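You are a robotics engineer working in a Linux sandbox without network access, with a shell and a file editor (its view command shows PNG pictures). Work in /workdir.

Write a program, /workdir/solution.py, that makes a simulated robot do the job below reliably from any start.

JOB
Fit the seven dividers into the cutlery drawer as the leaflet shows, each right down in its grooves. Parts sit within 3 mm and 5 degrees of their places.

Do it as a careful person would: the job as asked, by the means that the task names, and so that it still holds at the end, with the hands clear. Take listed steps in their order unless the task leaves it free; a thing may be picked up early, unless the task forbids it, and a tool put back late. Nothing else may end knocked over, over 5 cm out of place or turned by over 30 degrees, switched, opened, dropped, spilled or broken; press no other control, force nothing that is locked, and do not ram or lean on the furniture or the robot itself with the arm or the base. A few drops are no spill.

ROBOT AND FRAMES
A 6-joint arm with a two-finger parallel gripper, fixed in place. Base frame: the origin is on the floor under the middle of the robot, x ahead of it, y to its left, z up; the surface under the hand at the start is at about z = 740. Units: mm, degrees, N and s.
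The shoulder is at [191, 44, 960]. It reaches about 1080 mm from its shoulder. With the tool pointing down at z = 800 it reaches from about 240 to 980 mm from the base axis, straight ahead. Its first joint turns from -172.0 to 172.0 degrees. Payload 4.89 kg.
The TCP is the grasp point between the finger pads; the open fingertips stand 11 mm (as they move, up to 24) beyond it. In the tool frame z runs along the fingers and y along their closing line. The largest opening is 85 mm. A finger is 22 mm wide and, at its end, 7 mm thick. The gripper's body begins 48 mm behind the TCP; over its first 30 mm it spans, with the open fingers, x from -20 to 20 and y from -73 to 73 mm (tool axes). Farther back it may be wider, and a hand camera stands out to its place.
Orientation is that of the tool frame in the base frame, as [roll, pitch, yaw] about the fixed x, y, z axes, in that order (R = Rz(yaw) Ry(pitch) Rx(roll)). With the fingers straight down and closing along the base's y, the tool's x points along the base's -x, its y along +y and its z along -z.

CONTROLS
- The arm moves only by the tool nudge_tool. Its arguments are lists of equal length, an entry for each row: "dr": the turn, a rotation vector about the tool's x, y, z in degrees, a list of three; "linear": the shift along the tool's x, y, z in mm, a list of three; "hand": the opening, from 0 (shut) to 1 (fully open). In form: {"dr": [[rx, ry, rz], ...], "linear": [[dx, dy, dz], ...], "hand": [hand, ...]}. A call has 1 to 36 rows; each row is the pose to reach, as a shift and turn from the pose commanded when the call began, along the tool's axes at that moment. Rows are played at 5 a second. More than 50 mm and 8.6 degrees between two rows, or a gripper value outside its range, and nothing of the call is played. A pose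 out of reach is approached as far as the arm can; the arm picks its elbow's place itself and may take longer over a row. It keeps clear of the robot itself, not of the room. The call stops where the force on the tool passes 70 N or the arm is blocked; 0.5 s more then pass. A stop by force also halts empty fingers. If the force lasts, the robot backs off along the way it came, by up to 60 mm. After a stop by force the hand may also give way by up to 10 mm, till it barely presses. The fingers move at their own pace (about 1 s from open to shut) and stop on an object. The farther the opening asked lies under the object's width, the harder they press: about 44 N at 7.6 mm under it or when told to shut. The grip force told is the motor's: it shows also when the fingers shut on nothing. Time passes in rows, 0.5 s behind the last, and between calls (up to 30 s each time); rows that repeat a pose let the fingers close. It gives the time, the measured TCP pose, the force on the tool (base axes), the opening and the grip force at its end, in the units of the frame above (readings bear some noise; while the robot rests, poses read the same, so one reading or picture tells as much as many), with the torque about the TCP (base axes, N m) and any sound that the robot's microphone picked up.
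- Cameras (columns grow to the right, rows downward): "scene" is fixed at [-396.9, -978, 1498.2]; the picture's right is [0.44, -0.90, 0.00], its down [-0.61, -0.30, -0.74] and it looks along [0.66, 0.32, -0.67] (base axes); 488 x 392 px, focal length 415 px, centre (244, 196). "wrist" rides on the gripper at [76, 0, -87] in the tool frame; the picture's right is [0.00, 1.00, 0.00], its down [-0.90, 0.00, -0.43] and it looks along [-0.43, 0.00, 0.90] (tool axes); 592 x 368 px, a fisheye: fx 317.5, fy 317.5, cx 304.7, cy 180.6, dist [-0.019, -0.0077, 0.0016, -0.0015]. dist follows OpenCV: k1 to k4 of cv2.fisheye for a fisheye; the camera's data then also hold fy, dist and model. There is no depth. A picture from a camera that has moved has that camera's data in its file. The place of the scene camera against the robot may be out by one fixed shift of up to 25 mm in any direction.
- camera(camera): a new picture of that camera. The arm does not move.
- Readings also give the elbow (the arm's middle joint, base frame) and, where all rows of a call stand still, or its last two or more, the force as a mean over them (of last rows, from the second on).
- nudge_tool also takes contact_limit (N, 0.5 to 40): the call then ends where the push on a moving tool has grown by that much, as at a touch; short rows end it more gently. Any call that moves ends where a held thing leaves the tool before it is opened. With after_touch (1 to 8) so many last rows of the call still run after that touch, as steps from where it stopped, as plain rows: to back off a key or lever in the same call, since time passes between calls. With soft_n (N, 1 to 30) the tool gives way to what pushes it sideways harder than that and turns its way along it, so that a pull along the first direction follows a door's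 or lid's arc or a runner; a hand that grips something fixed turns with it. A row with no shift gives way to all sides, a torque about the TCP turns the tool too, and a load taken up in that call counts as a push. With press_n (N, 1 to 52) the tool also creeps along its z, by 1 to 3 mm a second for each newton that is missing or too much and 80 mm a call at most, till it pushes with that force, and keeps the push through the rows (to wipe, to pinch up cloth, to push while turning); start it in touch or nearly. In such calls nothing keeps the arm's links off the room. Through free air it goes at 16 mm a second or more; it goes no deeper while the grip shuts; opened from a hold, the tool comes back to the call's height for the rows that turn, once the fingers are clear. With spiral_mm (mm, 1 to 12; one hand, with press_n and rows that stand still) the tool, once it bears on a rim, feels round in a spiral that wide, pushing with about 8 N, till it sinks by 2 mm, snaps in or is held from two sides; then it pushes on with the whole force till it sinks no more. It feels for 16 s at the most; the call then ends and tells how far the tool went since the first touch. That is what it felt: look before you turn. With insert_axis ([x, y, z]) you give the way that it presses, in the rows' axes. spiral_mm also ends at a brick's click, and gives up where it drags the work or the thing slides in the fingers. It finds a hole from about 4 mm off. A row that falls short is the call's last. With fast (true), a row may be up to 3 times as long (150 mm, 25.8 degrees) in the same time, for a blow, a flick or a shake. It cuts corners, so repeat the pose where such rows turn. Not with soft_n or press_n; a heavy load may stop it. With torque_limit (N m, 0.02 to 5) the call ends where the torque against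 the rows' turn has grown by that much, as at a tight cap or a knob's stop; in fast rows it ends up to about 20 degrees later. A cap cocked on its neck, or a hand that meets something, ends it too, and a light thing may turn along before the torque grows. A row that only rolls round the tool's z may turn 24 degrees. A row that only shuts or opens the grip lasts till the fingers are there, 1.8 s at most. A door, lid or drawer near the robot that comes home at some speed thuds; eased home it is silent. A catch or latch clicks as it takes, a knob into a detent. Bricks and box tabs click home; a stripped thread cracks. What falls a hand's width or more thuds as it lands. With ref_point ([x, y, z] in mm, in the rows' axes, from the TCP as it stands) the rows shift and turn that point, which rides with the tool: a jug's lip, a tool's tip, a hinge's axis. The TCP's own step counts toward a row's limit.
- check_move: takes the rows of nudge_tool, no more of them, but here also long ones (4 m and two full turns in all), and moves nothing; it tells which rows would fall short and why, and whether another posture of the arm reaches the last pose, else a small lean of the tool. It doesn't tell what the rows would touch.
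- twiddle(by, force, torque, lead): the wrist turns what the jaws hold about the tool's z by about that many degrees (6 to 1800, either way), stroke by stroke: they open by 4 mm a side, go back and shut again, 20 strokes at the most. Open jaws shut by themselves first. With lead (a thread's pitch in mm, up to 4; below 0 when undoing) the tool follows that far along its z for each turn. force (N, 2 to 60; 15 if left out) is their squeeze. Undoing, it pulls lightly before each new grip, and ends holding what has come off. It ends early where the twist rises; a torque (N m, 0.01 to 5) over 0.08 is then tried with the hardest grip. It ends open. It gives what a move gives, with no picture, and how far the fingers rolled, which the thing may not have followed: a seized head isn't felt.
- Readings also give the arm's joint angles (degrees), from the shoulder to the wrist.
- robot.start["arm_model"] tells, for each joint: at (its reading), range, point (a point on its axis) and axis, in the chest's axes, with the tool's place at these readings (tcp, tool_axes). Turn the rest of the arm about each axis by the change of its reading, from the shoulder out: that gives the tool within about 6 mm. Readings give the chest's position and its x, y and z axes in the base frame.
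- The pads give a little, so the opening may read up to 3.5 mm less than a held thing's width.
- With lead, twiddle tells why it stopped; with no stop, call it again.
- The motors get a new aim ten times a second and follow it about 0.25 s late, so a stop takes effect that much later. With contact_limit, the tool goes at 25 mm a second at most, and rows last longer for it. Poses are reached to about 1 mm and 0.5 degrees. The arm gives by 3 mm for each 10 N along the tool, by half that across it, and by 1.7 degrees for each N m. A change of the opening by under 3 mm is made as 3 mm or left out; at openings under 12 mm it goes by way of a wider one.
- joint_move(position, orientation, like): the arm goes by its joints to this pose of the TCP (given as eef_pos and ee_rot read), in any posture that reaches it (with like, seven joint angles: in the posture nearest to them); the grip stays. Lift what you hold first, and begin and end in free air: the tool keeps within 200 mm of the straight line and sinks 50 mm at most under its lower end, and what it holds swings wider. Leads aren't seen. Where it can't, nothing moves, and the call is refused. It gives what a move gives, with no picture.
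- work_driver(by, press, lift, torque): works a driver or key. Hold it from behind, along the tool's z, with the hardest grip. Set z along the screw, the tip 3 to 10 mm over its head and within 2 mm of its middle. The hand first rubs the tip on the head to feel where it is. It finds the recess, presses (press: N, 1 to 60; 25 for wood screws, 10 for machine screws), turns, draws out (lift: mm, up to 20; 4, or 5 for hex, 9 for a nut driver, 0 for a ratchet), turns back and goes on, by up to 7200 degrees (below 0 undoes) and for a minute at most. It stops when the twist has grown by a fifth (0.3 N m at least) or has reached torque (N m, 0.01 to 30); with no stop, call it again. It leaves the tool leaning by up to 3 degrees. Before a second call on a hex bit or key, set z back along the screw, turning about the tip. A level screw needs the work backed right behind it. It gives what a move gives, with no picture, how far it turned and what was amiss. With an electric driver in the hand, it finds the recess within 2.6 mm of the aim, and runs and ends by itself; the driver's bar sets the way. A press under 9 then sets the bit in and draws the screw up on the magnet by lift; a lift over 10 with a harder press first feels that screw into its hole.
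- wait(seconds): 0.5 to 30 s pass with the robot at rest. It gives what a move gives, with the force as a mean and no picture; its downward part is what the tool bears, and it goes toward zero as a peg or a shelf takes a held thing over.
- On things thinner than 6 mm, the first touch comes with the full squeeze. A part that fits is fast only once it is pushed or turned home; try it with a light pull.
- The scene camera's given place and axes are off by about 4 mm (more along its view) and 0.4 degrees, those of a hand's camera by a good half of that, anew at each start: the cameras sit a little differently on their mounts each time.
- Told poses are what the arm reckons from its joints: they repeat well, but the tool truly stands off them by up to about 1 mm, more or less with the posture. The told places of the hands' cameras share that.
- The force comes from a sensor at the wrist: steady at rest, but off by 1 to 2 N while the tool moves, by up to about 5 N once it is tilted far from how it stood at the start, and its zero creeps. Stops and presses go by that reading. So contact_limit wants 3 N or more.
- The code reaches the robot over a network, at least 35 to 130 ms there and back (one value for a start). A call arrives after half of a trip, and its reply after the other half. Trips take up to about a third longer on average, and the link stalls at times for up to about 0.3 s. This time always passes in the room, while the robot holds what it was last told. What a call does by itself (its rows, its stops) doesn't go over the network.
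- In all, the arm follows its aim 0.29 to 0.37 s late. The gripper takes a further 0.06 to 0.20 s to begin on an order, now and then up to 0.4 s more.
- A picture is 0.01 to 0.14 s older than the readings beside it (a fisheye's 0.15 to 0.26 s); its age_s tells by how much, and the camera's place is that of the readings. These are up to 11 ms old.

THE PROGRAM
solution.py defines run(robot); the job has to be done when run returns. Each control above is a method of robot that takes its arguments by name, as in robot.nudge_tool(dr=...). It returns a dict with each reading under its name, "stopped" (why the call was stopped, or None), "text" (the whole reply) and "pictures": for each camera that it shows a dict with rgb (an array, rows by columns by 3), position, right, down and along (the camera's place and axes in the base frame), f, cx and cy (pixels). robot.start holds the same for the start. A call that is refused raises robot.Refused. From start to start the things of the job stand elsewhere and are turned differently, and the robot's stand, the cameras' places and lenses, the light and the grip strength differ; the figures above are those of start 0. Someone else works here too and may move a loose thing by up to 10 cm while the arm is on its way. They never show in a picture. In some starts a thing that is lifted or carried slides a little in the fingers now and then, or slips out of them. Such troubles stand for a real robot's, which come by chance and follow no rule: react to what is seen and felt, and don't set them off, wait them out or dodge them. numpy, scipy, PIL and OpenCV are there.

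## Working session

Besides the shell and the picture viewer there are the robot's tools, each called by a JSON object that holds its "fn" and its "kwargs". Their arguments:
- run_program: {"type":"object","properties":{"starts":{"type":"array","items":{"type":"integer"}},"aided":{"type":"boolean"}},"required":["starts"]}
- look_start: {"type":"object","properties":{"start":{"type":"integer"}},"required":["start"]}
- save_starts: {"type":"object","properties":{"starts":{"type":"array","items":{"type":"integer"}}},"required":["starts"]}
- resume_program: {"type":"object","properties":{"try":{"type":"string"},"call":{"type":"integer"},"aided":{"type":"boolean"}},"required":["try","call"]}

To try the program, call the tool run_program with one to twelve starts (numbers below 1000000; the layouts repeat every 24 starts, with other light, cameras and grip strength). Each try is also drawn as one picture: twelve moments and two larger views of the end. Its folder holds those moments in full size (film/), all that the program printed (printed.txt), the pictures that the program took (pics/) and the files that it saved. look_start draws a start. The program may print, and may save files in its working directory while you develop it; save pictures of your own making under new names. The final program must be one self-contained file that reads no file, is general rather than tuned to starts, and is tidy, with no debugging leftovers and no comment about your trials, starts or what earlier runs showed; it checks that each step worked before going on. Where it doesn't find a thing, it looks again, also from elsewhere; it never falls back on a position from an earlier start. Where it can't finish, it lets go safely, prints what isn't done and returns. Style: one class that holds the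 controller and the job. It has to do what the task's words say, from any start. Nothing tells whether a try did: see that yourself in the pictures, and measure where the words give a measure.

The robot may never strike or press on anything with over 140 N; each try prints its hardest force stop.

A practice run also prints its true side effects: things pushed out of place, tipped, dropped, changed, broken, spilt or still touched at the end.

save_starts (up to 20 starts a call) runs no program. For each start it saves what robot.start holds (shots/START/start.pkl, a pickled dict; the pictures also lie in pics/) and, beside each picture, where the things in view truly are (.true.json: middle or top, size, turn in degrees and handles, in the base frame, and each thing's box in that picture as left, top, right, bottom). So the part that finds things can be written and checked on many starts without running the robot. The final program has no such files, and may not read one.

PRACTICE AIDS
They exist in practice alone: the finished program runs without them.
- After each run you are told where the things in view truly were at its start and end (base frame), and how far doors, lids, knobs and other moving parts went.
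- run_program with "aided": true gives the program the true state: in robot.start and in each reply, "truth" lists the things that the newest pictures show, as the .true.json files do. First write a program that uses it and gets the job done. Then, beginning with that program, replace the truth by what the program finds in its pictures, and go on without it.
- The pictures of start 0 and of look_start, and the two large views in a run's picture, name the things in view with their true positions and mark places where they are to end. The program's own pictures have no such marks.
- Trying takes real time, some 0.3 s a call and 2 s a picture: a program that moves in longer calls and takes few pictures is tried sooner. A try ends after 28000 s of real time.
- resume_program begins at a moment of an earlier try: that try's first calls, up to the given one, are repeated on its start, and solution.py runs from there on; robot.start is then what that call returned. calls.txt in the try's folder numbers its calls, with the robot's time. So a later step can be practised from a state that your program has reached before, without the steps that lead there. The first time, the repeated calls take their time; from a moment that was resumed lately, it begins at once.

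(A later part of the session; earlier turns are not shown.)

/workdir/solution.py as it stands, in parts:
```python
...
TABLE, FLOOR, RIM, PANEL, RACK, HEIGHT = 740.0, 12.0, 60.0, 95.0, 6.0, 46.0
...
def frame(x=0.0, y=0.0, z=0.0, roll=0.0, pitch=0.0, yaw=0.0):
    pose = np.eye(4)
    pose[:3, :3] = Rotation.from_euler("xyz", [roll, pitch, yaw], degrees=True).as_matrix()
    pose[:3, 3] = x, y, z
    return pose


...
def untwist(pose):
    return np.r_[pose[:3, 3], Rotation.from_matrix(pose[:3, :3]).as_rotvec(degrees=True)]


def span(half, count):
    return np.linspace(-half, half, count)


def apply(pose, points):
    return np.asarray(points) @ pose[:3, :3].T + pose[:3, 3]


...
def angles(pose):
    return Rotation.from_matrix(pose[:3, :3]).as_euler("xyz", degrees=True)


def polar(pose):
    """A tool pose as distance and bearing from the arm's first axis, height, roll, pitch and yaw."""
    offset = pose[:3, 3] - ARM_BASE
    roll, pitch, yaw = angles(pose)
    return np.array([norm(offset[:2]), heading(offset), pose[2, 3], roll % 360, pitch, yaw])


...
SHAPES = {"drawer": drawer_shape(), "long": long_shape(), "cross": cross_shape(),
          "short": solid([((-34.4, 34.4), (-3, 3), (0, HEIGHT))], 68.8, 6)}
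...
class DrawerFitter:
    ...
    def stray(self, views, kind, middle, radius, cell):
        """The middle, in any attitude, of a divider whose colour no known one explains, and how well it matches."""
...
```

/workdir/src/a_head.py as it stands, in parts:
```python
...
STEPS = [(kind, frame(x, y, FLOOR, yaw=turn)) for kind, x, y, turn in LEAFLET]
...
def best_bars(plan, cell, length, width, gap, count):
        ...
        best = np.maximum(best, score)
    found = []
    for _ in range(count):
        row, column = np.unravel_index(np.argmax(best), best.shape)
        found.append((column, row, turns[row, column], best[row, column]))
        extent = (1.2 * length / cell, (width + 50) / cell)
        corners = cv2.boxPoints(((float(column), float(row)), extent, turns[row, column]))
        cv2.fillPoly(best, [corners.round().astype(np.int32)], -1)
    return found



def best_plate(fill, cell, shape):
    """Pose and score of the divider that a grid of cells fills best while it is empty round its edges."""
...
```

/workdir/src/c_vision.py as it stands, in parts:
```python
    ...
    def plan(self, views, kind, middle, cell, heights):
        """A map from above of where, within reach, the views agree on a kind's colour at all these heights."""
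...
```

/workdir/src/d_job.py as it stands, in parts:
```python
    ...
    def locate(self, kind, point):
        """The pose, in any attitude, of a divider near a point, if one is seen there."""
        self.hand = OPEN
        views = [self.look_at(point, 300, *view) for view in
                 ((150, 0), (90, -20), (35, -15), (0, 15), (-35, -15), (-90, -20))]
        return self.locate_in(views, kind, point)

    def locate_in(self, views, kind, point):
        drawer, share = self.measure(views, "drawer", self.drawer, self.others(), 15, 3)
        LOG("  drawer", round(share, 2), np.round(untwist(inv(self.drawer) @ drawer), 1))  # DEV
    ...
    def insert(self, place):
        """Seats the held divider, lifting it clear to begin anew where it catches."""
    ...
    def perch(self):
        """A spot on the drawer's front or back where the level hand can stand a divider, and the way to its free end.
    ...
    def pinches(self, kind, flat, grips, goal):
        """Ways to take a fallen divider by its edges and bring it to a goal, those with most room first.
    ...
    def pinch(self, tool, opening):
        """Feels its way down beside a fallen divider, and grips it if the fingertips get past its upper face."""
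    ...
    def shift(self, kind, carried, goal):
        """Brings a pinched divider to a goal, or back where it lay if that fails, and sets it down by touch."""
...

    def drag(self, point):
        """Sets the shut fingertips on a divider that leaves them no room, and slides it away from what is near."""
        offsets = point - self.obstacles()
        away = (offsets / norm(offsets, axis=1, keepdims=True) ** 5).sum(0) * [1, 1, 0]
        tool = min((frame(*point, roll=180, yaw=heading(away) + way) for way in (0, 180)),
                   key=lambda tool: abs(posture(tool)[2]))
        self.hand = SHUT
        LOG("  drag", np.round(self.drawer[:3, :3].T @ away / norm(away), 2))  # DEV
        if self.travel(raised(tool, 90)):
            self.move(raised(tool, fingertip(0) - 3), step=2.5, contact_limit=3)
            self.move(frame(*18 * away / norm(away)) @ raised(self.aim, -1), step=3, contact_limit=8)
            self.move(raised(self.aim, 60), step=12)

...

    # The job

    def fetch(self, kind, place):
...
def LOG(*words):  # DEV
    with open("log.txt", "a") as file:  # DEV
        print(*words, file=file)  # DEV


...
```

```bash
cd /workdir && ls runs | tail -30 && grep -n -A3 "  drag" runs/02[234]_start*/log.txt | grep -v "off\|pic" | head -60; cat dev/sum.py; cat dev/dropper.py; cat src/build.sh
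```

```text
020_start119
020_start120
020_start121
020_start122
020_start123
020_start124
021_start120
021_start125
021_start126
021_start127
021_start128
021_start129
021_start130
021_start131
021_start132
021_start133
021_start134
021_start135
022_start0
022_start2
023_start0
023_start1
023_start18
023_start2
023_start4
023_start6
024_start1
024_start18
024_start6
024_start9
runs/024_start1/log.txt:332:  drag [1.   0.01 0.  ]
runs/024_start1/log.txt-333-STOP stopped in row 9: the force on the tool changed by as much as was asked; the commanded pose now lies on the row's line, as far along as the tool got th: 0.0 | grasp_force: 28.1 | joint angles: [-99.9, 76.2, 0.0, 19.3, 95.6, 90.1, 30.8] | elbow: [-4.0, -407.9, 1061.1] | joints allow a turn about the tool's z of: [140.0, -200.0] | chest position: [-0.3, -0.1, 960.0] | chest axes: [[1.0, 0.0, 0.0], [0.0, 1.0, 0.0], [0.0, 0.0, 1.0]] | stopped in row 9: the force on the tool changed by as much as was asked; the commanded pose now lies on the row's line, as far along as the tool got
runs/024_start1/log.txt-334-STOP None  0.0] | width: 0.0 | grasp_force: 28.1 | joint angles: [-100.5, 84.4, 0.0, 1.2, 86.0, 90.0, 30.2] | elbow: [-10.0, -416.9, 1000.8] | out of reach, approached as far as the arm can: row 2 (row 2: joint 3 at its end (1 is at the shoulder); short by 10.0 mm and 0.0 degrees) | joints allow a turn about the tool's z of: [140.0, -200.0] | chest position: [-0.3, -0.1, 960.0] | chest axes: [[1.0, 0.0, 0.0], [0.0, 1.0, 0.0], [0.0, 0.0, 1.0]]
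--
runs/024_start1/log.txt:364:  drag [1.   0.04 0.  ]
runs/024_start1/log.txt-365-STOP stopped in row 8: the force on the tool changed by as much as was asked; the commanded pose now lies on the row's line, as far along as the tool got dth: 0.0 | grasp_force: 32.0 | joint angles: [-99.2, 77.2, 0.0, 17.1, 93.8, 89.8, 30.2] | elbow: [0.9, -410.2, 1054.1] | joints allow a turn about the tool's z of: [140.0, -200.0] | chest position: [-0.3, -0.1, 960.0] | chest axes: [[1.0, 0.0, 0.0], [0.0, 1.0, 0.0], [0.0, 0.0, 1.0]] | stopped in row 8: the force on the tool changed by as much as was asked; the commanded pose now lies on the row's line, as far along as the tool got
runs/024_start1/log.txt-366-STOP None  -0.01] | width: 0.0 | grasp_force: 31.8 | joint angles: [-99.8, 83.6, 0.0, 4.2, 87.9, 89.7, 29.5] | elbow: [-4.9, -417.0, 1007.9] | out of reach, approached as far as the arm can: row 1 (row 1: joint 3 at its end (1 is at the shoulder); short by 10.0 mm and 0.0 degrees) | joints allow a turn about the tool's z of: [140.0, -200.0] | chest position: [-0.3, -0.1, 960.0] | chest axes: [[1.0, 0.0, 0.0], [0.0, 1.0, 0.0], [0.0, 0.0, 1.0]]
--
runs/024_start6/log.txt:378:  drag [-0.03  1.   -0.  ]
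runs/024_start6/log.txt-379-STOP stopped in row 6: the force on the tool changed by as much as was asked; the commanded pose now lies on the row's line, as far along as the tool got  0.0 | grasp_force: 24.4 | joint angles: [-71.0, 31.7, 0.0, 101.3, 133.0, 90.1, -33.0] | elbow: [138.8, -209.0, 1321.9] | joints allow a turn about the tool's z of: [200.0, -140.0] | chest position: [0.1, -0.1, 960.1] | chest axes: [[1.0, 0.0, 0.0], [0.0, 1.0, 0.0], [0.0, 0.0, 1.0]] | stopped in row 6: the force on the tool changed by as much as was asked; the commanded pose now lies on the row's line, as far along as the tool got
--
runs/024_start6/log.txt:409:  drag [-0.07  1.   -0.  ]
runs/024_start6/log.txt-410-STOP stopped in row 7: the force on the tool changed by as much as was asked; the commanded pose now lies on the row's line, as far along as the tool got  0.0 | grasp_force: 27.1 | joint angles: [-71.1, 32.1, 0.0, 101.2, 133.2, 89.9, -35.7] | elbow: [140.1, -210.9, 1320.2] | joints allow a turn about the tool's z of: [210.0, -140.0] | chest position: [0.1, -0.1, 960.1] | chest axes: [[1.0, 0.0, 0.0], [0.0, 1.0, 0.0], [0.0, 0.0, 1.0]] | stopped in row 7: the force on the tool changed by as much as was asked; the commanded pose now lies on the row's line, as far along as the tool got
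--
runs/024_start6/log.txt:440:  drag [-0.39  0.92 -0.  ]
runs/024_start6/log.txt-441-STOP stopped in row 5: the force on the tool changed by as much as was asked; the commanded pose now lies on the row's line, as far along as the tool got  0.0 | grasp_force: 25.5 | joint angles: [-71.4, 34.6, 0.0, 100.9, 135.3, 89.8, -55.1] | elbow: [144.0, -225.9, 1310.1] | joints allow a turn about the tool's z of: [230.0, -120.0] | chest position: [0.1, -0.1, 960.1] | chest axes: [[1.0, 0.0, 0.0], [0.0, 1.0, 0.0], [0.0, 0.0, 1.0]] | stopped in row 5: the force on the tool changed by as much as was asked; the commanded pose now lies on the row's line, as far along as the tool got
runs/024_start6/log.txt-442-STOP stopped in row 5: the force on the tool changed by as much as was asked; the commanded pose now lies on the row's line, as far along as the tool got asp_force: 26.2 | joint angles: [-71.3, 34.9, 0.0, 100.0, 134.5, 89.3, -55.1] | elbow: [145.0, -227.9, 1309.0] | joints allow a turn about the tool's z of: [230.0, -120.0] | chest position: [0.1, -0.1, 960.1] | chest axes: [[1.0, 0.0, 0.0001], [0.0, 1.0, 0.0], [-0.0001, 0.0, 1.0]] | stopped in row 5: the force on the tool changed by as much as was asked; the commanded pose now lies on the row's line, as far along as the tool got
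--
runs/024_start6/log.txt:472:  drag [-0.42  0.91 -0.  ]
runs/024_start6/log.txt-473-STOP stopped in row 5: the force on the tool changed by as much as was asked; the commanded pose now lies on the row's line, as far along as the tool got  0.0 | grasp_force: 24.9 | joint angles: [-71.3, 34.4, 0.0, 100.9, 135.2, 90.0, -56.7] | elbow: [143.9, -225.1, 1310.0] | joints allow a turn about the tool's z of: [230.0, -110.0] | chest position: [0.1, -0.1, 960.1] | chest axes: [[1.0, 0.0, 0.0], [0.0, 1.0, 0.0], [0.0, 0.0, 1.0]] | stopped in row 5: the force on the tool changed by as much as was asked; the commanded pose now lies on the row's line, as far along as the tool got
runs/024_start6/log.txt-474-STOP stopped in row 5: the force on the tool changed by as much as was asked; the commanded pose now lies on the row's line, as far along as the tool got  0.0 | grasp_force: 24.8 | joint angles: [-71.0, 34.7, 0.0, 100.0, 134.5, 89.7, -56.4] | elbow: [145.0, -227.0, 1309.0] | joints allow a turn about the tool's z of: [230.0, -110.0] | chest position: [0.1, -0.1, 960.1] | chest axes: [[1.0, 0.0, 0.0], [0.0, 1.0, 0.0], [0.0, 0.0, 1.0]] | stopped in row 5: the force on the tool changed by as much as was asked; the commanded pose now lies on the row's line, as far along as the tool got
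--
runs/024_start6/log.txt:504:  drag [-0.39  0.92 -0.  ]
runs/024_start6/log.txt-505-STOP stopped in row 5: the force on the tool changed by as much as was asked; the commanded pose now lies on the row's line, as far along as the tool got  0.0 | grasp_force: 27.7 | joint angles: [-71.3, 34.5, 0.0, 101.0, 135.6, 90.1, -54.9] | elbow: [143.9, -225.9, 1310.0] | joints allow a turn about the tool's z of: [230.0, -120.0] | chest position: [0.1, -0.1, 960.1] | chest axes: [[1.0, 0.0, 0.0], [0.0, 1.0, 0.0], [0.0, 0.0, 1.0]] | stopped in row 5: the force on the tool changed by as much as was asked; the commanded pose now lies on the row's line, as far along as the tool got
runs/024_start6/log.txt-506-STOP stopped in row 5: the force on the tool changed by as much as was asked; the commanded pose now lies on the row's line, as far along as the tool got  0.0 | grasp_force: 27.7 | joint angles: [-71.2, 34.7, 0.0, 100.3, 134.9, 89.6, -54.9] | elbow: [144.9, -227.1, 1309.9] | joints allow a turn about the tool's z of: [230.0, -120.0] | chest position: [0.1, -0.1, 960.1] | chest axes: [[1.0, 0.0, 0.0], [0.0, 1.0, 0.0], [0.0, 0.0, 1.0]] | stopped in row 5: the force on the tool changed by as much as was asked; the commanded pose now lies on the row's line, as far along as the tool got
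--
runs/024_start6/log.txt:536:  drag [-0.39  0.92 -0.  ]
runs/024_start6/log.txt-537-STOP stopped in row 5: the force on the tool changed by as much as was asked; the commanded pose now lies on the row's line, as far along as the tool got  0.0 | grasp_force: 25.7 | joint angles: [-71.3, 34.4, 0.0, 101.0, 135.6, 90.0, -54.7] | elbow: [144.2, -225.1, 1311.0] | joints allow a turn about the tool's z of: [230.0, -120.0] | chest position: [0.1, -0.1, 960.1] | chest axes: [[1.0, 0.0, 0.0], [0.0, 1.0, 0.0], [0.0, 0.0, 1.0]] | stopped in row 5: the force on the tool changed by as much as was asked; the commanded pose now lies on the row's line, as far along as the tool got
runs/024_start6/log.txt-538-STOP stopped in row 5: the force on the tool changed by as much as was asked; the commanded pose now lies on the row's line, as far along as the tool got asp_force: 25.3 | joint angles: [-71.0, 34.8, 0.0, 100.0, 134.7, 89.6, -54.7] | elbow: [145.0, -227.0, 1309.0] | joints allow a turn about the tool's z of: [230.0, -120.0] | chest position: [0.1, -0.1, 960.1] | chest axes: [[1.0, 0.0, 0.0001], [0.0, 1.0, 0.0], [-0.0001, 0.0, 1.0]] | stopped in row 5: the force on the tool changed by as much as was asked; the commanded pose now lies on the row's line, as far along as the tool got
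runs/024_start6/log.txt-539-AGAIN
--
runs/024_start6/log.txt:610:  drag [-0.4   0.92 -0.  ]
runs/024_start6/log.txt-611-STOP stopped in row 6: the force on the tool changed by as much as was asked; the commanded pose now lies on the row's line, as far along as the tool got  0.0 | grasp_force: 27.5 | joint angles: [-71.3, 34.5, 0.0, 101.0, 135.5, 90.2, -55.2] | elbow: [144.1, -224.9, 1310.2] | joints allow a turn about the tool's z of: [230.0, -120.0] | chest position: [0.1, -0.1, 960.1] | chest axes: [[1.0, 0.0, 0.0], [0.0, 1.0, 0.0], [0.0, 0.0, 1.0]] | stopped in row 6: the force on the tool changed by as much as was asked; the commanded pose now lies on the row's line, as far along as the tool got
runs/024_start6/log.txt-612-STOP stopped in row 5: the force on the tool changed by as much as was asked; the commanded pose now lies on the row's line, as far along as the tool got asp_force: 26.7 | joint angles: [-71.1, 34.7, 0.0, 100.1, 134.7, 89.6, -55.0] | elbow: [144.9, -226.9, 1308.9] | joints allow a turn about the tool's z of: [230.0, -120.0] | chest position: [0.1, -0.1, 960.1] | chest axes: [[1.0, 0.0, 0.0001], [0.0, 1.0, 0.0], [-0.0001, 0.0, 1.0]] | stopped in row 5: the force on the tool changed by as much as was asked; the commanded pose now lies on the row's line, as far along as the tool got
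--
runs/024_start6/log.txt:642:  drag [-0.4   0.92 -0.  ]
runs/024_start6/log.txt-643-STOP stopped in row 4: the force on the tool changed by as much as was asked; the commanded pose now lies on the row's line, as far along as the tool got  0.0 | grasp_force: 27.6 | joint angles: [-71.3, 34.4, 0.0, 101.0, 135.6, 90.1, -55.5] | elbow: [144.1, -224.8, 1310.1] | joints allow a turn about the tool's z of: [230.0, -120.0] | chest position: [0.1, -0.1, 960.1] | chest axes: [[1.0, 0.0, 0.0], [0.0, 1.0, 0.0], [0.0, 0.0, 1.0]] | stopped in row 4: the force on the tool changed by as much as was asked; the commanded pose now lies on the row's line, as far along as the tool got
runs/024_start6/log.txt-644-STOP stopped in row 5: the force on the tool changed by as much as was asked; the commanded pose now lies on the row's line, as far along as the tool got  0.0 | grasp_force: 27.7 | joint angles: [-71.1, 34.7, 0.0, 100.2, 134.8, 89.6, -55.4] | elbow: [145.1, -227.1, 1309.0] | joints allow a turn about the tool's z of: [230.0, -120.0] | chest position: [0.1, -0.1, 960.1] | chest axes: [[1.0, 0.0, 0.0], [0.0, 1.0, 0.0], [0.0, 0.0, 1.0]] | stopped in row 5: the force on the tool changed by as much as was asked; the commanded pose now lies on the row's line, as far along as the tool got
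--
runs/024_start6/log.txt:674:  drag [-0.4   0.92 -0.  ]
runs/024_start6/log.txt-675-STOP stopped in row 6: the force on the tool changed by as much as was asked; the commanded pose now lies on the row's line, as far along as the tool got  0.0 | grasp_force: 26.6 | joint angles: [-71.2, 34.5, 0.0, 100.7, 134.9, 90.1, -55.3] | elbow: [144.0, -226.0, 1310.0] | joints allow a turn about the tool's z of: [230.0, -120.0] | chest position: [0.1, -0.1, 960.1] | chest axes: [[1.0, 0.0, 0.0], [0.0, 1.0, 0.0], [0.0, 0.0, 1.0]] | stopped in row 6: the force on the tool changed by as much as was asked; the commanded pose now lies on the row's line, as far along as the tool got
runs/024_start6/log.txt-676-STOP stopped in row 5: the force on the tool changed by as much as was asked; the commanded pose now lies on the row's line, as far along as the tool got  0.0 | grasp_force: 26.6 | joint angles: [-71.1, 34.8, 0.0, 100.0, 134.3, 89.6, -55.4] | elbow: [144.9, -227.0, 1309.1] | joints allow a turn about the tool's z of: [230.0, -120.0] | chest position: [0.1, -0.1, 960.1] | chest axes: [[1.0, 0.0, 0.0], [0.0, 1.0, 0.0], [0.0, 0.0, 1.0]] | stopped in row 5: the force on the tool changed by as much as was asked; the commanded pose now lies on the row's line, as far along as the tool got
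--
runs/024_start6/log.txt:706:  drag [-0.39  0.92 -0.  ]
runs/024_start6/log.txt-707-STOP stopped in row 5: the force on the tool changed by as much as was asked; the commanded pose now lies on the row's line, as far along as the tool got  0.0 | grasp_force: 25.1 | joint angles: [-71.3, 34.6, 0.0, 100.9, 135.5, 90.1, -54.9] | elbow: [144.2, -226.0, 1309.9] | joints allow a turn about the tool's z of: [230.0, -120.0] | chest position: [0.1, -0.1, 960.1] | chest axes: [[1.0, 0.0, 0.0], [0.0, 1.0, 0.0], [0.0, 0.0, 1.0]] | stopped in row 5: the force on the tool changed by as much as was asked; the commanded pose now lies on the row's line, as far along as the tool got
runs/024_start6/log.txt-708-STOP stopped in row 5: the force on the tool changed by as much as was asked; the commanded pose now lies on the row's line, as far along as the tool got  0.0 | grasp_force: 25.0 | joint angles: [-71.0, 34.8, 0.0, 100.0, 134.7, 89.8, -54.6] | elbow: [146.0, -226.9, 1309.3] | joints allow a turn about the tool's z of: [230.0, -120.0] | chest position: [0.1, -0.1, 960.1] | chest axes: [[1.0, 0.0, 0.0], [0.0, 1.0, 0.0], [0.0, 0.0, 1.0]] | stopped in row 5: the force on the tool changed by as much as was asked; the commanded pose now lies on the row's line, as far along as the tool got
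--
runs/024_start6/log.txt:738:  drag [-0.4   0.92 -0.  ]
runs/024_start6/log.txt-739-STOP stopped in row 6: the force on the tool changed by as much as was asked; the commanded pose now lies on the row's line, as far along as the tool got  0.0 | grasp_force: 27.6 | joint angles: [-71.3, 34.4, 0.0, 101.0, 135.4, 90.2, -55.2] | elbow: [144.1, -225.0, 1310.2] | joints allow a turn about the tool's z of: [230.0, -120.0] | chest position: [0.1, -0.1, 960.1] | chest axes: [[1.0, 0.0, 0.0], [0.0, 1.0, 0.0], [0.0, 0.0, 1.0]] | stopped in row 6: the force on the tool changed by as much as was asked; the commanded pose now lies on the row's line, as far along as the tool got
runs/024_start6/log.txt-740-STOP stopped in row 5: the force on the tool changed by as much as was asked; the commanded pose now lies on the row's line, as far along as the tool got  0.0 | grasp_force: 27.4 | joint angles: [-71.1, 34.8, 0.0, 100.0, 134.6, 89.5, -55.2] | elbow: [145.2, -227.1, 1309.0] | joints allow a turn about the tool's z of: [230.0, -120.0] | chest position: [0.1, -0.1, 960.1] | chest axes: [[1.0, 0.0, 0.0], [0.0, 1.0, 0.0], [0.0, 0.0, 1.0]] | stopped in row 5: the force on the tool changed by as much as was asked; the commanded pose now lies on the row's line, as far along as the tool got
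--
runs/024_start6/log.txt:770:  drag [-0.4   0.92 -0.  ]
runs/024_start6/log.txt-771-STOP stopped in row 6: the force on the tool changed by as much as was asked; the commanded pose now lies on the row's line, as far along as the tool got  0.0 | grasp_force: 27.5 | joint angles: [-71.4, 34.5, 0.0, 101.0, 135.4, 89.9, -55.3] | elbow: [143.9, -226.2, 1310.0] | joints allow a turn about the tool's z of: [230.0, -120.0] | chest position: [0.1, -0.1, 960.1] | chest axes: [[1.0, 0.0, 0.0], [0.0, 1.0, 0.0], [0.0, 0.0, 1.0]] | stopped in row 6: the force on the tool changed by as much as was asked; the commanded pose now lies on the row's line, as far along as the tool got
runs/024_start6/log.txt-772-STOP stopped in row 5: the force on the tool changed by as much as was asked; the commanded pose now lies on the row's line, as far along as the tool got : 0.0 | grasp_force: 27.2 | joint angles: [-71.0, 35.0, 0.0, 99.8, 134.5, 89.6, -54.9] | elbow: [145.9, -228.3, 1307.8] | joints allow a turn about the tool's z of: [230.0, -120.0] | chest position: [0.1, -0.1, 960.1] | chest axes: [[1.0, 0.0, 0.0], [0.0, 1.0, 0.0], [0.0, 0.0, 1.0]] | stopped in row 5: the force on the tool changed by as much as was asked; the commanded pose now lies on the row's line, as far along as the tool got
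runs/024_start6/log.txt-773-AGAIN
import sys,glob,re
# short digest of the logs of one run number
def vec(l,k=0):
    return [float(x) for x in re.findall(r'\[([^\]]*)\]',l)[k].split()]
for d in sorted(glob.glob('/workdir/runs/%s_*'%sys.argv[1])):
    o=d.split('_')[-1][5:]+':'
    try: L=open(d+'/log.txt').read().split('\n')
    except FileNotFoundError: print(o,'no log'); continue
    pic=0
    for l in L:
        w=l.split()
        if l.startswith('====='): o+=' |%s'%w[1][0].upper()
        elif l.startswith('  pic '): pic=w[1]
        elif l.startswith('calibrated'): o+=' cal%.2f'%min(vec(l,-1))
        elif l.startswith('     ') and w[1]!='0': o+=' w'+w[0] if w[1]=='1.0' else '+'
        elif l.startswith('  seated'):
            v=vec(l,-1)
            if abs(float(w[1]))>1.8: o+=' s'+w[1]
            if max(map(abs,v))>1.6: o+=' sh(%.1f %.1f)'%(v[0],v[1])
        elif l.startswith('  held'):
            v=vec(l)
            if max(map(abs,[v[0],v[2],v[4]]))>1.4 or min(float(w[1]),float(w[2]))<.45: o+=' held@%s(%s %s x%.1f z%.1f p%.1f)'%(pic,w[1],w[2],v[0],v[2],v[4])
        elif l.startswith('  drawer moved'):
            v=vec(l)
            if max(map(abs,v))>1.5: o+=' drawer(%.1f %.1f %.1f)'%(v[0],v[1],v[5])
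        elif l.startswith('  check'):
            if vec(l)[0]<.55 or max(map(abs,vec(l,1)))>1.7: o+=' chk@%s'%pic+re.sub(r'\s+',' ',l[7:])
        elif l.startswith('  off'):
            v=vec(l)
            if max(map(abs,v[:3]))>1.3 or max(map(abs,v[3:]))>.5: o+=' off@%s'%pic
        elif l[:1].isupper(): o+=' <'+l[:60]+'>'
    print(o)


class Dropper(DrawerFitter):  # DEV
    """drops each divider once, at a random moment of the carry"""
    def insert(self, place):
        n = len(self.seated)
        if n in getattr(self, "dropped", ()) or n not in DROPS:
            return super().insert(place)
        self.dropped = getattr(self, "dropped", ()) + (n,)
        rng = np.random.default_rng(int(abs(self.drawer[0, 3]) * 1000) + n + 77)
        rows = []
        real = self.play
        self.play = lambda poses, **o: rows.extend(poses) or True
        self.carry(self.tool_for(place))
        del self.play
        k = rng.integers(2, len(rows) - 2)
        LOG("DROP at", k, "of", len(rows))
        self.play(rows[:k - 2]) if k > 2 else None
        rest = rows[k - 2:k + 2]
        r = np.round([untwist(inv(self.aim) @ pose) for pose in rest], 1)
        self.reading = self.robot.nudge_tool(dr=r[:, 3:].tolist(), linear=r[:, :3].tolist(), hand=[0, 0.16, 0.16, 0.16][-len(r):])
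        self.aim = self.tool()
        self.grip(0.16)
        return False

    def look(self):
        self.take_bearings()
        reply = self.robot.camera(camera="wrist")
        DUMP(self, reply)
        self.truth = reply.get("truth")
        return self.view_from(reply["pictures"]["wrist"], self.reading["width"])

    def locate_in(self, views, kind, point):
        pose = super().locate_in(views, kind, point)
        things = [t for t in (self.truth or []) if t["name"].startswith(kind)]
        if things:
            t = min(things, key=lambda t: norm(np.array(t["centre"]) - point))
            LOG("  truth", t["centre"], t["yaw"], t["tilt"], t["foot_top_z"], "in drawer frame", np.round(apply(inv(self.drawer), t["centre"])))
        return pose


DROPS = (0, 2, 3, 4, 5, 6)
ATTEMPTS = 3


def run(robot):
    Dropper(robot).run()
cd /workdir && cat src/a_head.py src/b_motion.py src/c_vision.py src/d_job.py > solution.py && python3 -c "import solution"
```

```bash
cd /workdir && python3 - <<'E'
import glob
for f in sorted(glob.glob('runs/02[34]_start*/log.txt')):
    o=f.split('/')[1]+': '
    for l in open(f):
        if l.startswith('RECOVER'): o+=' |R'+l.split()[1][0]
        elif l.startswith('  pinches'): o+=' ['
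        elif l.startswith('  pinch depth'): o+='d'
        elif l.startswith('  pinched'): o+='G%d'%round(float(l.split()[1]))
        elif l.startswith('  set down'): o+='s'
    print(o[:400])
E
```

```text
023_start0:  |Rl [dG46s [dG46s |Rl [dG46s [dG46s |Rc [dG46s [dG46s |Rs |Rs [dG46s [dG46s |Rs |Rs |Rs [dG46s [dG46s |Rs [dddddd [dddddd [dddddd [dddddd [dddddd [dddddd |Rs [dddddd [dddddd [dddddd [dddddd [dddddd [dddddd
023_start1:  |Rl |Rl
023_start18: 
023_start2:  |Rl |Rl
023_start4:  |Rl [dG10s |Rl [dG46s [dG46s |Rc |Rs |Rs [ddG46s [dG46s |Rs |Rs
023_start6:  |Rl |Rl
024_start1:  |Rl [dG46s [dG46s |Rc [dG0dG0dG0dG0 [dG0dG0dG0dG0 [dG46s [dG46s |Rs [dG9s |Rs [ddG75s
024_start18:  |Rl [dG10s [dG10s [dG10s [dG10s [dG10s [dG10s |Rl [dG10s [dG10s [dG10s [dG10s [dG10s [dG10s
024_start6:  |Rc [dG46s [dG46s |Rs [dddddd [dddddd [dddddd [dddddd [dddddd [dddddd |Rs [dddddd [dddddd [dddddd [dddddd [dddddd [dddddd
024_start9:  |Rl |Rc |Rs [dG46s [dG46s [dG46s |Rs [dG46s [dG46s
```

```bash
cd /workdir && cp -r src src_v4 && python3 - <<'E'
import re
p='src/d_job.py'; s=open(p).read()

# merge locate_in into locate
s=s.replace('''        return self.locate_in(views, kind, point)

    def locate_in(self, views, kind, point):
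''','')

a=s.index('    def drag(self, point):'); b=s.index('    # The job\n')
s=s[:a]+'''    def turn_up(self, kind, pose):
        """Lays a fallen divider on the perch or, if it lies there, stands it up. Returns where it has been put."""
        shape, (spot, out) = SHAPES[kind], self.perch()
        if spot is None or pose[2, 2] < -0.7:
            return None
        # The divider's middle, with z out of its upper face and y towards its top edge.
        flat = pose @ frame(z=HEIGHT / 2, roll=90, yaw=180 * (pose[2, 1] > 0))
        goal = spot @ frame(-47 * out, 0, shape.thickness / 2)
        grips = [(x, 0, 0) for x in span(min(shape.length / 2 - 12, 100), 9)]
        if norm(untwist(inv(goal) @ flat)) < 25:
            goal, grips = spot @ frame(z=HEIGHT / 2, roll=90), [(28 * out, 0, 0)]
        elif kind == "short" and abs(angles(flat)[1]) < 10:
            grips += [(0, y, 90) for y in span(12, 3)]
        for tool, opening, carried in self.pinches(kind, flat, grips, goal)[:4]:
            if self.pinch(tool, opening):
                return goal[:3, 3] if self.shift(kind, carried, goal) else None
        return None

    def recover(self, kind):
        """Finds a divider that has got out of the hand and gets it upright. Returns whether it then stands ready."""
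        score = 0
        if self.released_at is not None:
            middle, score = self.stray(self.views, kind, self.released_at, SHAPES[kind].length / 2 + 170, 5)
        if score < 0.15:
            middle, score = self.stray(self.views, kind, self.drawer[:3, 3], 600, 7)
        point = middle[:3, 3]
        LOG("RECOVER", kind, round(score, 2), np.round(point), np.round(apply(inv(self.drawer), point)))  # DEV
        for _ in range(5):
            pose = self.locate(kind, point) if point is not None and polar(frame(*point))[0] > 350 else None
            if pose is None:
                break
            if abs(angles(pose)[0]) < 15 and abs(angles(pose)[1]) < 25:
                self.loose.insert(0, (kind, pose))
                return True
            point = self.turn_up(kind, pose)
        return False

'''+s[b:]
open(p,'w').write(s)
E
sh src/build.sh; grep -v '# DEV$' solution.py | awk 'length>120{print FILENAME": "FNR": "$0}'; python3 -m pyflakes solution.py 2>&1 | head; python3 -m pycodestyle --version
```

```text
-: 535:             fill[(abs(apply(inv(pose), plan.ground)[..., :2]) < [other.length / 2 + 20, other.thickness / 2 + 20]).all(2)] = 0
-: 1008:                 print(f"Not done: divider {number} of {len(STEPS)}, a {kind} one, is not seen right down in its grooves.")
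python3.13: No module named pyflakes
python3.13: No module named pycodestyle
```

```bash
cd /workdir && python3 - <<'E'
p='src/c_vision.py'; s=open(p).read()
s=s.replace('''            fill[(abs(apply(inv(pose), plan.ground)[..., :2]) < [other.length / 2 + 20, other.thickness / 2 + 20]).all(2)] = 0
''','''            offsets = abs(apply(inv(pose), plan.ground)[..., :2])
            fill[(offsets < [other.length / 2 + 20, other.thickness / 2 + 20]).all(2)] = 0
''')
s=s.replace("        return found\n\n\n    def stray","        return found\n\n    def stray")
if not s.endswith("\n\n"): s+="\n"
open(p,'w').write(s)
p='src/a_head.py'; s=open(p).read()
s=s.replace("    return found\n\n\n\ndef best_plate","    return found\n\n\ndef best_plate")
s=s.rstrip("\n")+"\n\n\n"
open(p,'w').write(s)
p='src/b_motion.py'; s=open(p).read()
s=s.lstrip("\n").rstrip("\n")+"\n\n"
open(p,'w').write(s)
p='src/d_job.py'; s=open(p).read()
s=s.replace('''print(f"Not done: divider {number} of {len(STEPS)}, a {kind} one, is not seen right down in its grooves.")''',
'''print(f"Not done: divider {number}, a {kind} one, is not seen right down in its grooves.")''')
open(p,'w').write(s)
E
sh src/build.sh; grep -v '# DEV$' solution.py | awk 'length>120{print FILENAME": "FNR": "$0}'
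```

```text
(no output)
```

{"fn": "run_program", "kwargs": {"starts": [136,137,138,139,140,141,142,143,144,145,146,147]}}

```text
start 136: the program ran to its end; ended at 572 s after 324 calls; force stops 0; side effects: none; picture: runs/025_start136/film.png
truly, at the start (base frame, mm): cutlery drawer middle [288.0, -636.0, 787.0], turned -141.0 degrees; long divider middle [122.0, -873.0, 769.0], turned -44.0 degrees; long divider middle [89.0, -907.0, 769.0], turned -44.0 degrees; cross divider middle [-46.0, -919.0, 769.0], turned -132.0 degrees; short divider middle [553.0, -314.0, 769.0], turned -169.0 degrees; short divider middle [574.0, -422.0, 769.0], turned -169.0 degrees; short divider middle [500.0, -324.0, 769.0], turned -169.0 degrees; short divider middle [521.0, -432.0, 769.0], turned -169.0 degrees; divider rack middle [537.0, -373.0, 749.0], turned -169.0 degrees
truly, at the end (base frame, mm): cutlery drawer middle [288.0, -636.0, 787.0], turned -141.0 degrees; long divider middle [291.0, -680.0, 775.0], turned -141.0 degrees; long divider middle [245.0, -623.0, 775.0], turned -141.0 degrees; cross divider middle [213.0, -696.0, 775.0], turned -141.0 degrees; short divider middle [322.0, -702.0, 775.0], turned -141.0 degrees; short divider middle [322.0, -513.0, 775.0], turned -140.0 degrees; short divider middle [415.0, -626.0, 775.0], turned -141.0 degrees; short divider middle [323.0, -607.0, 775.0], turned -140.0 degrees; divider rack middle [537.0, -373.0, 749.0], turned -169.0 degrees

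start 137: the program ran to its end; ended at 596 s after 348 calls; force stops 0; side effects: none; picture: runs/025_start137/film.png
truly, at the start (base frame, mm): cutlery drawer middle [305.0, -544.0, 787.0], turned -130.0 degrees; long divider middle [139.0, -797.0, 769.0], turned -39.0 degrees; long divider middle [109.0, -834.0, 769.0], turned -39.0 degrees; cross divider middle [22.0, -909.0, 769.0], turned -126.0 degrees; short divider middle [468.0, -203.0, 769.0], turned -124.0 degrees; short divider middle [559.0, -265.0, 769.0], turned -124.0 degrees; short divider middle [437.0, -247.0, 769.0], turned -124.0 degrees; short divider middle [528.0, -309.0, 769.0], turned -124.0 degrees; divider rack middle [124.0, -816.0, 749.0], turned -129.0 degrees
truly, at the end (base frame, mm): cutlery drawer middle [305.0, -544.0, 787.0], turned -130.0 degrees; long divider middle [317.0, -588.0, 775.0], turned -130.0 degrees; long divider middle [260.0, -541.0, 775.0], turned -130.0 degrees; cross divider middle [244.0, -618.0, 775.0], turned -130.0 degrees; short divider middle [351.0, -604.0, 775.0], turned -130.0 degrees; short divider middle [315.0, -418.0, 775.0], turned -130.0 degrees; short divider middle [429.0, -512.0, 775.0], turned -130.0 degrees; short divider middle [333.0, -510.0, 775.0], turned -130.0 degrees; divider rack middle [498.0, -256.0, 749.0], turned -125.0 degrees

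start 138: the program ran to its end; ended at 604 s after 332 calls; force stops 0; side effects: none; picture: runs/025_start138/film.png
truly, at the start (base frame, mm): cutlery drawer middle [327.0, -580.0, 787.0], turned 66.0 degrees; long divider middle [131.0, -814.0, 769.0], turned -42.0 degrees; long divider middle [99.0, -849.0, 769.0], turned -42.0 degrees; cross divider middle [-25.0, -842.0, 769.0], turned -129.0 degrees; short divider middle [537.0, -288.0, 769.0], turned -124.0 degrees; short divider middle [629.0, -349.0, 769.0], turned -124.0 degrees; short divider middle [507.0, -333.0, 769.0], turned -124.0 degrees; short divider middle [599.0, -394.0, 769.0], turned -124.0 degrees; divider rack middle [568.0, -341.0, 749.0], turned -124.0 degrees
truly, at the end (base frame, mm): cutlery drawer middle [327.0, -580.0, 787.0], turned 66.0 degrees; long divider middle [304.0, -543.0, 775.0], turned 66.0 degrees; long divider middle [371.0, -572.0, 775.0], turned 66.0 degrees; cross divider middle [366.0, -492.0, 775.0], turned -114.0 degrees; short divider middle [218.0, -646.0, 775.0], turned -114.0 degrees; short divider middle [309.0, -621.0, 775.0], turned -114.0 degrees; short divider middle [266.0, -536.0, 775.0], turned -114.0 degrees; short divider middle [352.0, -706.0, 775.0], turned -114.0 degrees; leaflet middle [581.0, -865.0, 873.0], turned -140.0 degrees

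start 139: the program ran to its end; ended at 1592 s after 697 calls; force stops 0; side effects: none; picture: runs/025_start139/film.png
truly, at the start (base frame, mm): cutlery drawer middle [620.0, -347.0, 787.0], turned -92.0 degrees; long divider middle [574.0, -630.0, 769.0], turned 4.0 degrees; long divider middle [577.0, -677.0, 769.0], turned 4.0 degrees; cross divider middle [564.0, -761.0, 769.0], turned -84.0 degrees; short divider middle [548.0, 56.0, 769.0], turned -79.0 degrees; short divider middle [656.0, 77.0, 769.0], turned -79.0 degrees; short divider middle [559.0, 3.0, 769.0], turned -79.0 degrees; short divider middle [667.0, 24.0, 769.0], turned -79.0 degrees; divider rack middle [607.0, 40.0, 749.0], turned -79.0 degrees
truly, at the end (base frame, mm): cutlery drawer middle [620.0, -348.0, 787.0], turned -92.0 degrees; long divider middle [655.0, -376.0, 775.0], turned -92.0 degrees; long divider middle [582.0, -374.0, 775.0], turned -92.0 degrees; cross divider middle [594.0, -605.0, 754.0], turned 94.0 degrees; short divider middle [548.0, 56.0, 769.0], turned -79.0 degrees; short divider middle [656.0, 77.0, 769.0], turned -79.0 degrees; short divider middle [559.0, 3.0, 769.0], turned -79.0 degrees; short divider middle [667.0, 24.0, 769.0], turned -79.0 degrees; leaflet middle [956.0, -300.0, 873.0], turned -104.0 degrees; divider rack middle [576.0, -657.0, 749.0], turned -86.0 degrees
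Not done: divider 3, a cross one, is not seen right down in its grooves.
Not done: divider 4, a short one, is not seen right down in its grooves.
Not done: divider 5, a short one, is not seen right down in its grooves.
Not done: divider 6, a short one, is not seen right down in its grooves.
Not done: divider 7, a short one, is not seen right down in its grooves.

start 140: the program ran to its end; ended at 587 s after 330 calls; force stops 0; side effects: none; picture: runs/025_start140/film.png
truly, at the start (base frame, mm): cutlery drawer middle [346.0, -594.0, 787.0], turned -136.0 degrees; long divider middle [135.0, -807.0, 769.0], turned -42.0 degrees; long divider middle [103.0, -843.0, 769.0], turned -42.0 degrees; cross divider middle [-11.0, -875.0, 769.0], turned -158.0 degrees; short divider middle [513.0, -272.0, 769.0], turned -124.0 degrees; short divider middle [605.0, -333.0, 769.0], turned -124.0 degrees; short divider middle [483.0, -317.0, 769.0], turned -124.0 degrees; short divider middle [575.0, -378.0, 769.0], turned -124.0 degrees; divider rack middle [544.0, -325.0, 749.0], turned -124.0 degrees; leaflet middle [591.0, -847.0, 873.0], turned -142.0 degrees
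truly, at the end (base frame, mm): cutlery drawer middle [346.0, -594.0, 787.0], turned -136.0 degrees; long divider middle [353.0, -637.0, 775.0], turned -136.0 degrees; long divider middle [302.0, -585.0, 775.0], turned -136.0 degrees; cross divider middle [277.0, -659.0, 775.0], turned -136.0 degrees; short divider middle [472.0, -574.0, 775.0], turned -136.0 degrees; short divider middle [378.0, -562.0, 775.0], turned -136.0 degrees; short divider middle [386.0, -658.0, 775.0], turned -136.0 degrees; short divider middle [371.0, -468.0, 775.0], turned -136.0 degrees; divider rack middle [544.0, -325.0, 749.0], turned -124.0 degrees

start 141: the program ran to its end; ended at 617 s after 335 calls; force stops 0; side effects: none; picture: runs/025_start141/film.png
truly, at the start (base frame, mm): cutlery drawer middle [359.0, -536.0, 787.0], turned -143.0 degrees; long divider middle [197.0, -798.0, 769.0], turned -49.0 degrees; long divider middle [160.0, -829.0, 769.0], turned -49.0 degrees; cross divider middle [-2.0, -843.0, 769.0], turned -118.0 degrees; short divider middle [615.0, -225.0, 769.0], turned -144.0 degrees; short divider middle [680.0, -314.0, 769.0], turned -144.0 degrees; short divider middle [571.0, -257.0, 769.0], turned -144.0 degrees; short divider middle [636.0, -346.0, 769.0], turned -144.0 degrees; divider rack middle [178.0, -814.0, 749.0], turned -139.0 degrees; divider rack middle [-2.0, -843.0, 749.0], turned -118.0 degrees
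truly, at the end (base frame, mm): cutlery drawer middle [359.0, -535.0, 787.0], turned -143.0 degrees; long divider middle [360.0, -580.0, 775.0], turned -143.0 degrees; long divider middle [316.0, -521.0, 775.0], turned -143.0 degrees; cross divider middle [281.0, -592.0, 775.0], turned -143.0 degrees; short divider middle [389.0, -603.0, 775.0], turned -144.0 degrees; short divider middle [398.0, -414.0, 775.0], turned -144.0 degrees; short divider middle [486.0, -532.0, 775.0], turned -144.0 degrees; short divider middle [394.0, -508.0, 775.0], turned -143.0 degrees; divider rack middle [625.0, -285.0, 749.0], turned -144.0 degrees

start 142: the program ran to its end; ended at 585 s after 333 calls; force stops 0; side effects: none; picture: runs/025_start142/film.png
truly, at the start (base frame, mm): cutlery drawer middle [312.0, -658.0, 787.0], turned -134.0 degrees; long divider middle [121.0, -884.0, 769.0], turned -45.0 degrees; long divider middle [87.0, -918.0, 769.0], turned -45.0 degrees; cross divider middle [-41.0, -929.0, 769.0], turned -143.0 degrees; short divider middle [522.0, -308.0, 769.0], turned -156.0 degrees; short divider middle [567.0, -408.0, 769.0], turned -156.0 degrees; short divider middle [472.0, -330.0, 769.0], turned -156.0 degrees; short divider middle [517.0, -430.0, 769.0], turned -156.0 degrees; divider rack middle [519.0, -369.0, 749.0], turned -156.0 degrees
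truly, at the end (base frame, mm): cutlery drawer middle [312.0, -658.0, 787.0], turned -134.0 degrees; long divider middle [321.0, -702.0, 775.0], turned -134.0 degrees; long divider middle [268.0, -651.0, 775.0], turned -134.0 degrees; cross divider middle [246.0, -727.0, 775.0], turned -133.0 degrees; short divider middle [354.0, -720.0, 775.0], turned -134.0 degrees; short divider middle [330.0, -532.0, 775.0], turned -133.0 degrees; short divider middle [437.0, -633.0, 775.0], turned -134.0 degrees; short divider middle [343.0, -625.0, 775.0], turned -133.0 degrees; divider rack middle [520.0, -368.0, 749.0], turned -155.0 degrees

start 143: the program ran to its end; ended at 235 s after 115 calls; force stops 0; side effects: none; picture: runs/025_start143/film.png
truly, at the start (base frame, mm): cutlery drawer middle [278.0, -510.0, 787.0], turned -132.0 degrees; long divider middle [109.0, -753.0, 769.0], turned -53.0 degrees; long divider middle [71.0, -782.0, 769.0], turned -53.0 degrees; cross divider middle [-98.0, -816.0, 769.0], turned -118.0 degrees; short divider middle [551.0, -227.0, 769.0], turned -163.0 degrees; short divider middle [584.0, -332.0, 769.0], turned -163.0 degrees; short divider middle [499.0, -243.0, 769.0], turned -163.0 degrees; short divider middle [532.0, -348.0, 769.0], turned -163.0 degrees; divider rack middle [541.0, -287.0, 749.0], turned -163.0 degrees
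truly, at the end (base frame, mm): cutlery drawer middle [278.0, -510.0, 787.0], turned -132.0 degrees; long divider middle [109.0, -753.0, 769.0], turned -53.0 degrees; long divider middle [71.0, -782.0, 769.0], turned -53.0 degrees; cross divider middle [-98.0, -816.0, 769.0], turned -118.0 degrees; short divider middle [551.0, -227.0, 769.0], turned -163.0 degrees; short divider middle [584.0, -332.0, 769.0], turned -163.0 degrees; short divider middle [499.0, -243.0, 769.0], turned -163.0 degrees; short divider middle [532.0, -348.0, 769.0], turned -163.0 degrees; leaflet middle [529.0, -754.0, 873.0], turned -129.0 degrees
The drawer was not found.
Not done: divider 1, a long one, is not seen right down in its grooves.
Not done: divider 2, a long one, is not seen right down in its grooves.
Not done: divider 3, a cross one, is not seen right down in its grooves.
Not done: divider 4, a short one, is not seen right down in its grooves.
Not done: divider 5, a short one, is not seen right down in its grooves.
Not done: divider 6, a short one, is not seen right down in its grooves.
Not done: divider 7, a short one, is not seen right down in its grooves.

start 144: the program ran to its end; ended at 692 s after 390 calls; force stops 0; side effects: none; picture: runs/025_start144/film.png
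truly, at the start (base frame, mm): cutlery drawer middle [372.0, -602.0, 787.0], turned -131.0 degrees; long divider middle [167.0, -813.0, 769.0], turned -46.0 degrees; long divider middle [133.0, -846.0, 769.0], turned -46.0 degrees; cross divider middle [58.0, -966.0, 769.0], turned -168.0 degrees; short divider middle [551.0, -284.0, 769.0], turned -115.0 degrees; short divider middle [650.0, -331.0, 769.0], turned -115.0 degrees; short divider middle [528.0, -333.0, 769.0], turned -115.0 degrees; short divider middle [628.0, -380.0, 769.0], turned -115.0 degrees; divider rack middle [589.0, -332.0, 749.0], turned -115.0 degrees
truly, at the end (base frame, mm): cutlery drawer middle [372.0, -602.0, 787.0], turned -131.0 degrees; long divider middle [383.0, -645.0, 775.0], turned -131.0 degrees; long divider middle [327.0, -597.0, 775.0], turned -131.0 degrees; cross divider middle [309.0, -674.0, 775.0], turned -131.0 degrees; short divider middle [496.0, -572.0, 775.0], turned -131.0 degrees; short divider middle [401.0, -569.0, 775.0], turned -131.0 degrees; short divider middle [417.0, -662.0, 775.0], turned -132.0 degrees; short divider middle [385.0, -475.0, 775.0], turned -131.0 degrees; divider rack middle [589.0, -332.0, 749.0], turned -115.0 degrees

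start 145: the program ran to its end; ended at 653 s after 356 calls; force stops 0; side effects: none; picture: runs/025_start145/film.png
truly, at the start (base frame, mm): cutlery drawer middle [254.0, -661.0, 787.0], turned -131.0 degrees; long divider middle [72.0, -890.0, 769.0], turned -45.0 degrees; long divider middle [38.0, -924.0, 769.0], turned -45.0 degrees; cross divider middle [-58.0, -984.0, 769.0], turned -167.0 degrees; short divider middle [542.0, -385.0, 769.0], turned -153.0 degrees; short divider middle [593.0, -483.0, 769.0], turned -153.0 degrees; short divider middle [494.0, -410.0, 769.0], turned -153.0 degrees; short divider middle [545.0, -508.0, 769.0], turned -153.0 degrees; divider rack middle [544.0, -447.0, 749.0], turned -153.0 degrees
truly, at the end (base frame, mm): cutlery drawer middle [254.0, -661.0, 787.0], turned -131.0 degrees; long divider middle [265.0, -704.0, 775.0], turned -131.0 degrees; long divider middle [210.0, -656.0, 775.0], turned -131.0 degrees; cross divider middle [190.0, -733.0, 775.0], turned -131.0 degrees; short divider middle [299.0, -722.0, 775.0], turned -131.0 degrees; short divider middle [268.0, -534.0, 775.0], turned -131.0 degrees; short divider middle [378.0, -631.0, 775.0], turned -132.0 degrees; short divider middle [283.0, -627.0, 775.0], turned -131.0 degrees; divider rack middle [544.0, -447.0, 749.0], turned -153.0 degrees

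start 146: the program ran to its end; ended at 889 s after 457 calls; force stops 0; side effects: none; picture: runs/025_start146/film.png
truly, at the start (base frame, mm): cutlery drawer middle [344.0, -536.0, 787.0], turned -143.0 degrees; long divider middle [142.0, -743.0, 769.0], turned -43.0 degrees; long divider middle [109.0, -779.0, 769.0], turned -43.0 degrees; cross divider middle [-27.0, -785.0, 769.0], turned -130.0 degrees; short divider middle [537.0, -191.0, 769.0], turned -140.0 degrees; short divider middle [608.0, -275.0, 769.0], turned -140.0 degrees; short divider middle [496.0, -226.0, 769.0], turned -140.0 degrees; short divider middle [567.0, -310.0, 769.0], turned -140.0 degrees; divider rack middle [552.0, -250.0, 749.0], turned -140.0 degrees
truly, at the end (base frame, mm): cutlery drawer middle [344.0, -536.0, 787.0], turned -143.0 degrees; long divider middle [345.0, -581.0, 775.0], turned -143.0 degrees; long divider middle [301.0, -522.0, 775.0], turned -143.0 degrees; cross divider middle [267.0, -594.0, 775.0], turned -143.0 degrees; short divider middle [375.0, -604.0, 775.0], turned -143.0 degrees; short divider middle [383.0, -415.0, 775.0], turned -143.0 degrees; short divider middle [471.0, -533.0, 775.0], turned 37.0 degrees; short divider middle [379.0, -511.0, 775.0], turned -143.0 degrees; divider rack middle [552.0, -250.0, 749.0], turned -140.0 degrees

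start 147: the program ran to its end; ended at 621 s after 343 calls; force stops 0; side effects: none; picture: runs/025_start147/film.png
truly, at the start (base frame, mm): cutlery drawer middle [405.0, -665.0, 787.0], turned -125.0 degrees; long divider middle [209.0, -890.0, 769.0], turned -43.0 degrees; long divider middle [176.0, -925.0, 769.0], turned -43.0 degrees; cross divider middle [-7.0, -905.0, 769.0], turned -138.0 degrees; short divider middle [630.0, -289.0, 769.0], turned -171.0 degrees; short divider middle [648.0, -397.0, 769.0], turned -171.0 degrees; short divider middle [577.0, -297.0, 769.0], turned -171.0 degrees; short divider middle [595.0, -406.0, 769.0], turned -171.0 degrees
truly, at the end (base frame, mm): cutlery drawer middle [405.0, -665.0, 787.0], turned -125.0 degrees; long divider middle [420.0, -708.0, 775.0], turned -125.0 degrees; long divider middle [360.0, -666.0, 775.0], turned -125.0 degrees; cross divider middle [350.0, -744.0, 775.0], turned -125.0 degrees; short divider middle [456.0, -720.0, 775.0], turned -124.0 degrees; short divider middle [404.0, -538.0, 775.0], turned -124.0 degrees; short divider middle [524.0, -622.0, 775.0], turned -124.0 degrees; short divider middle [430.0, -630.0, 775.0], turned -125.0 degrees; divider rack middle [611.0, -348.0, 749.0], turned -171.0 degrees
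```

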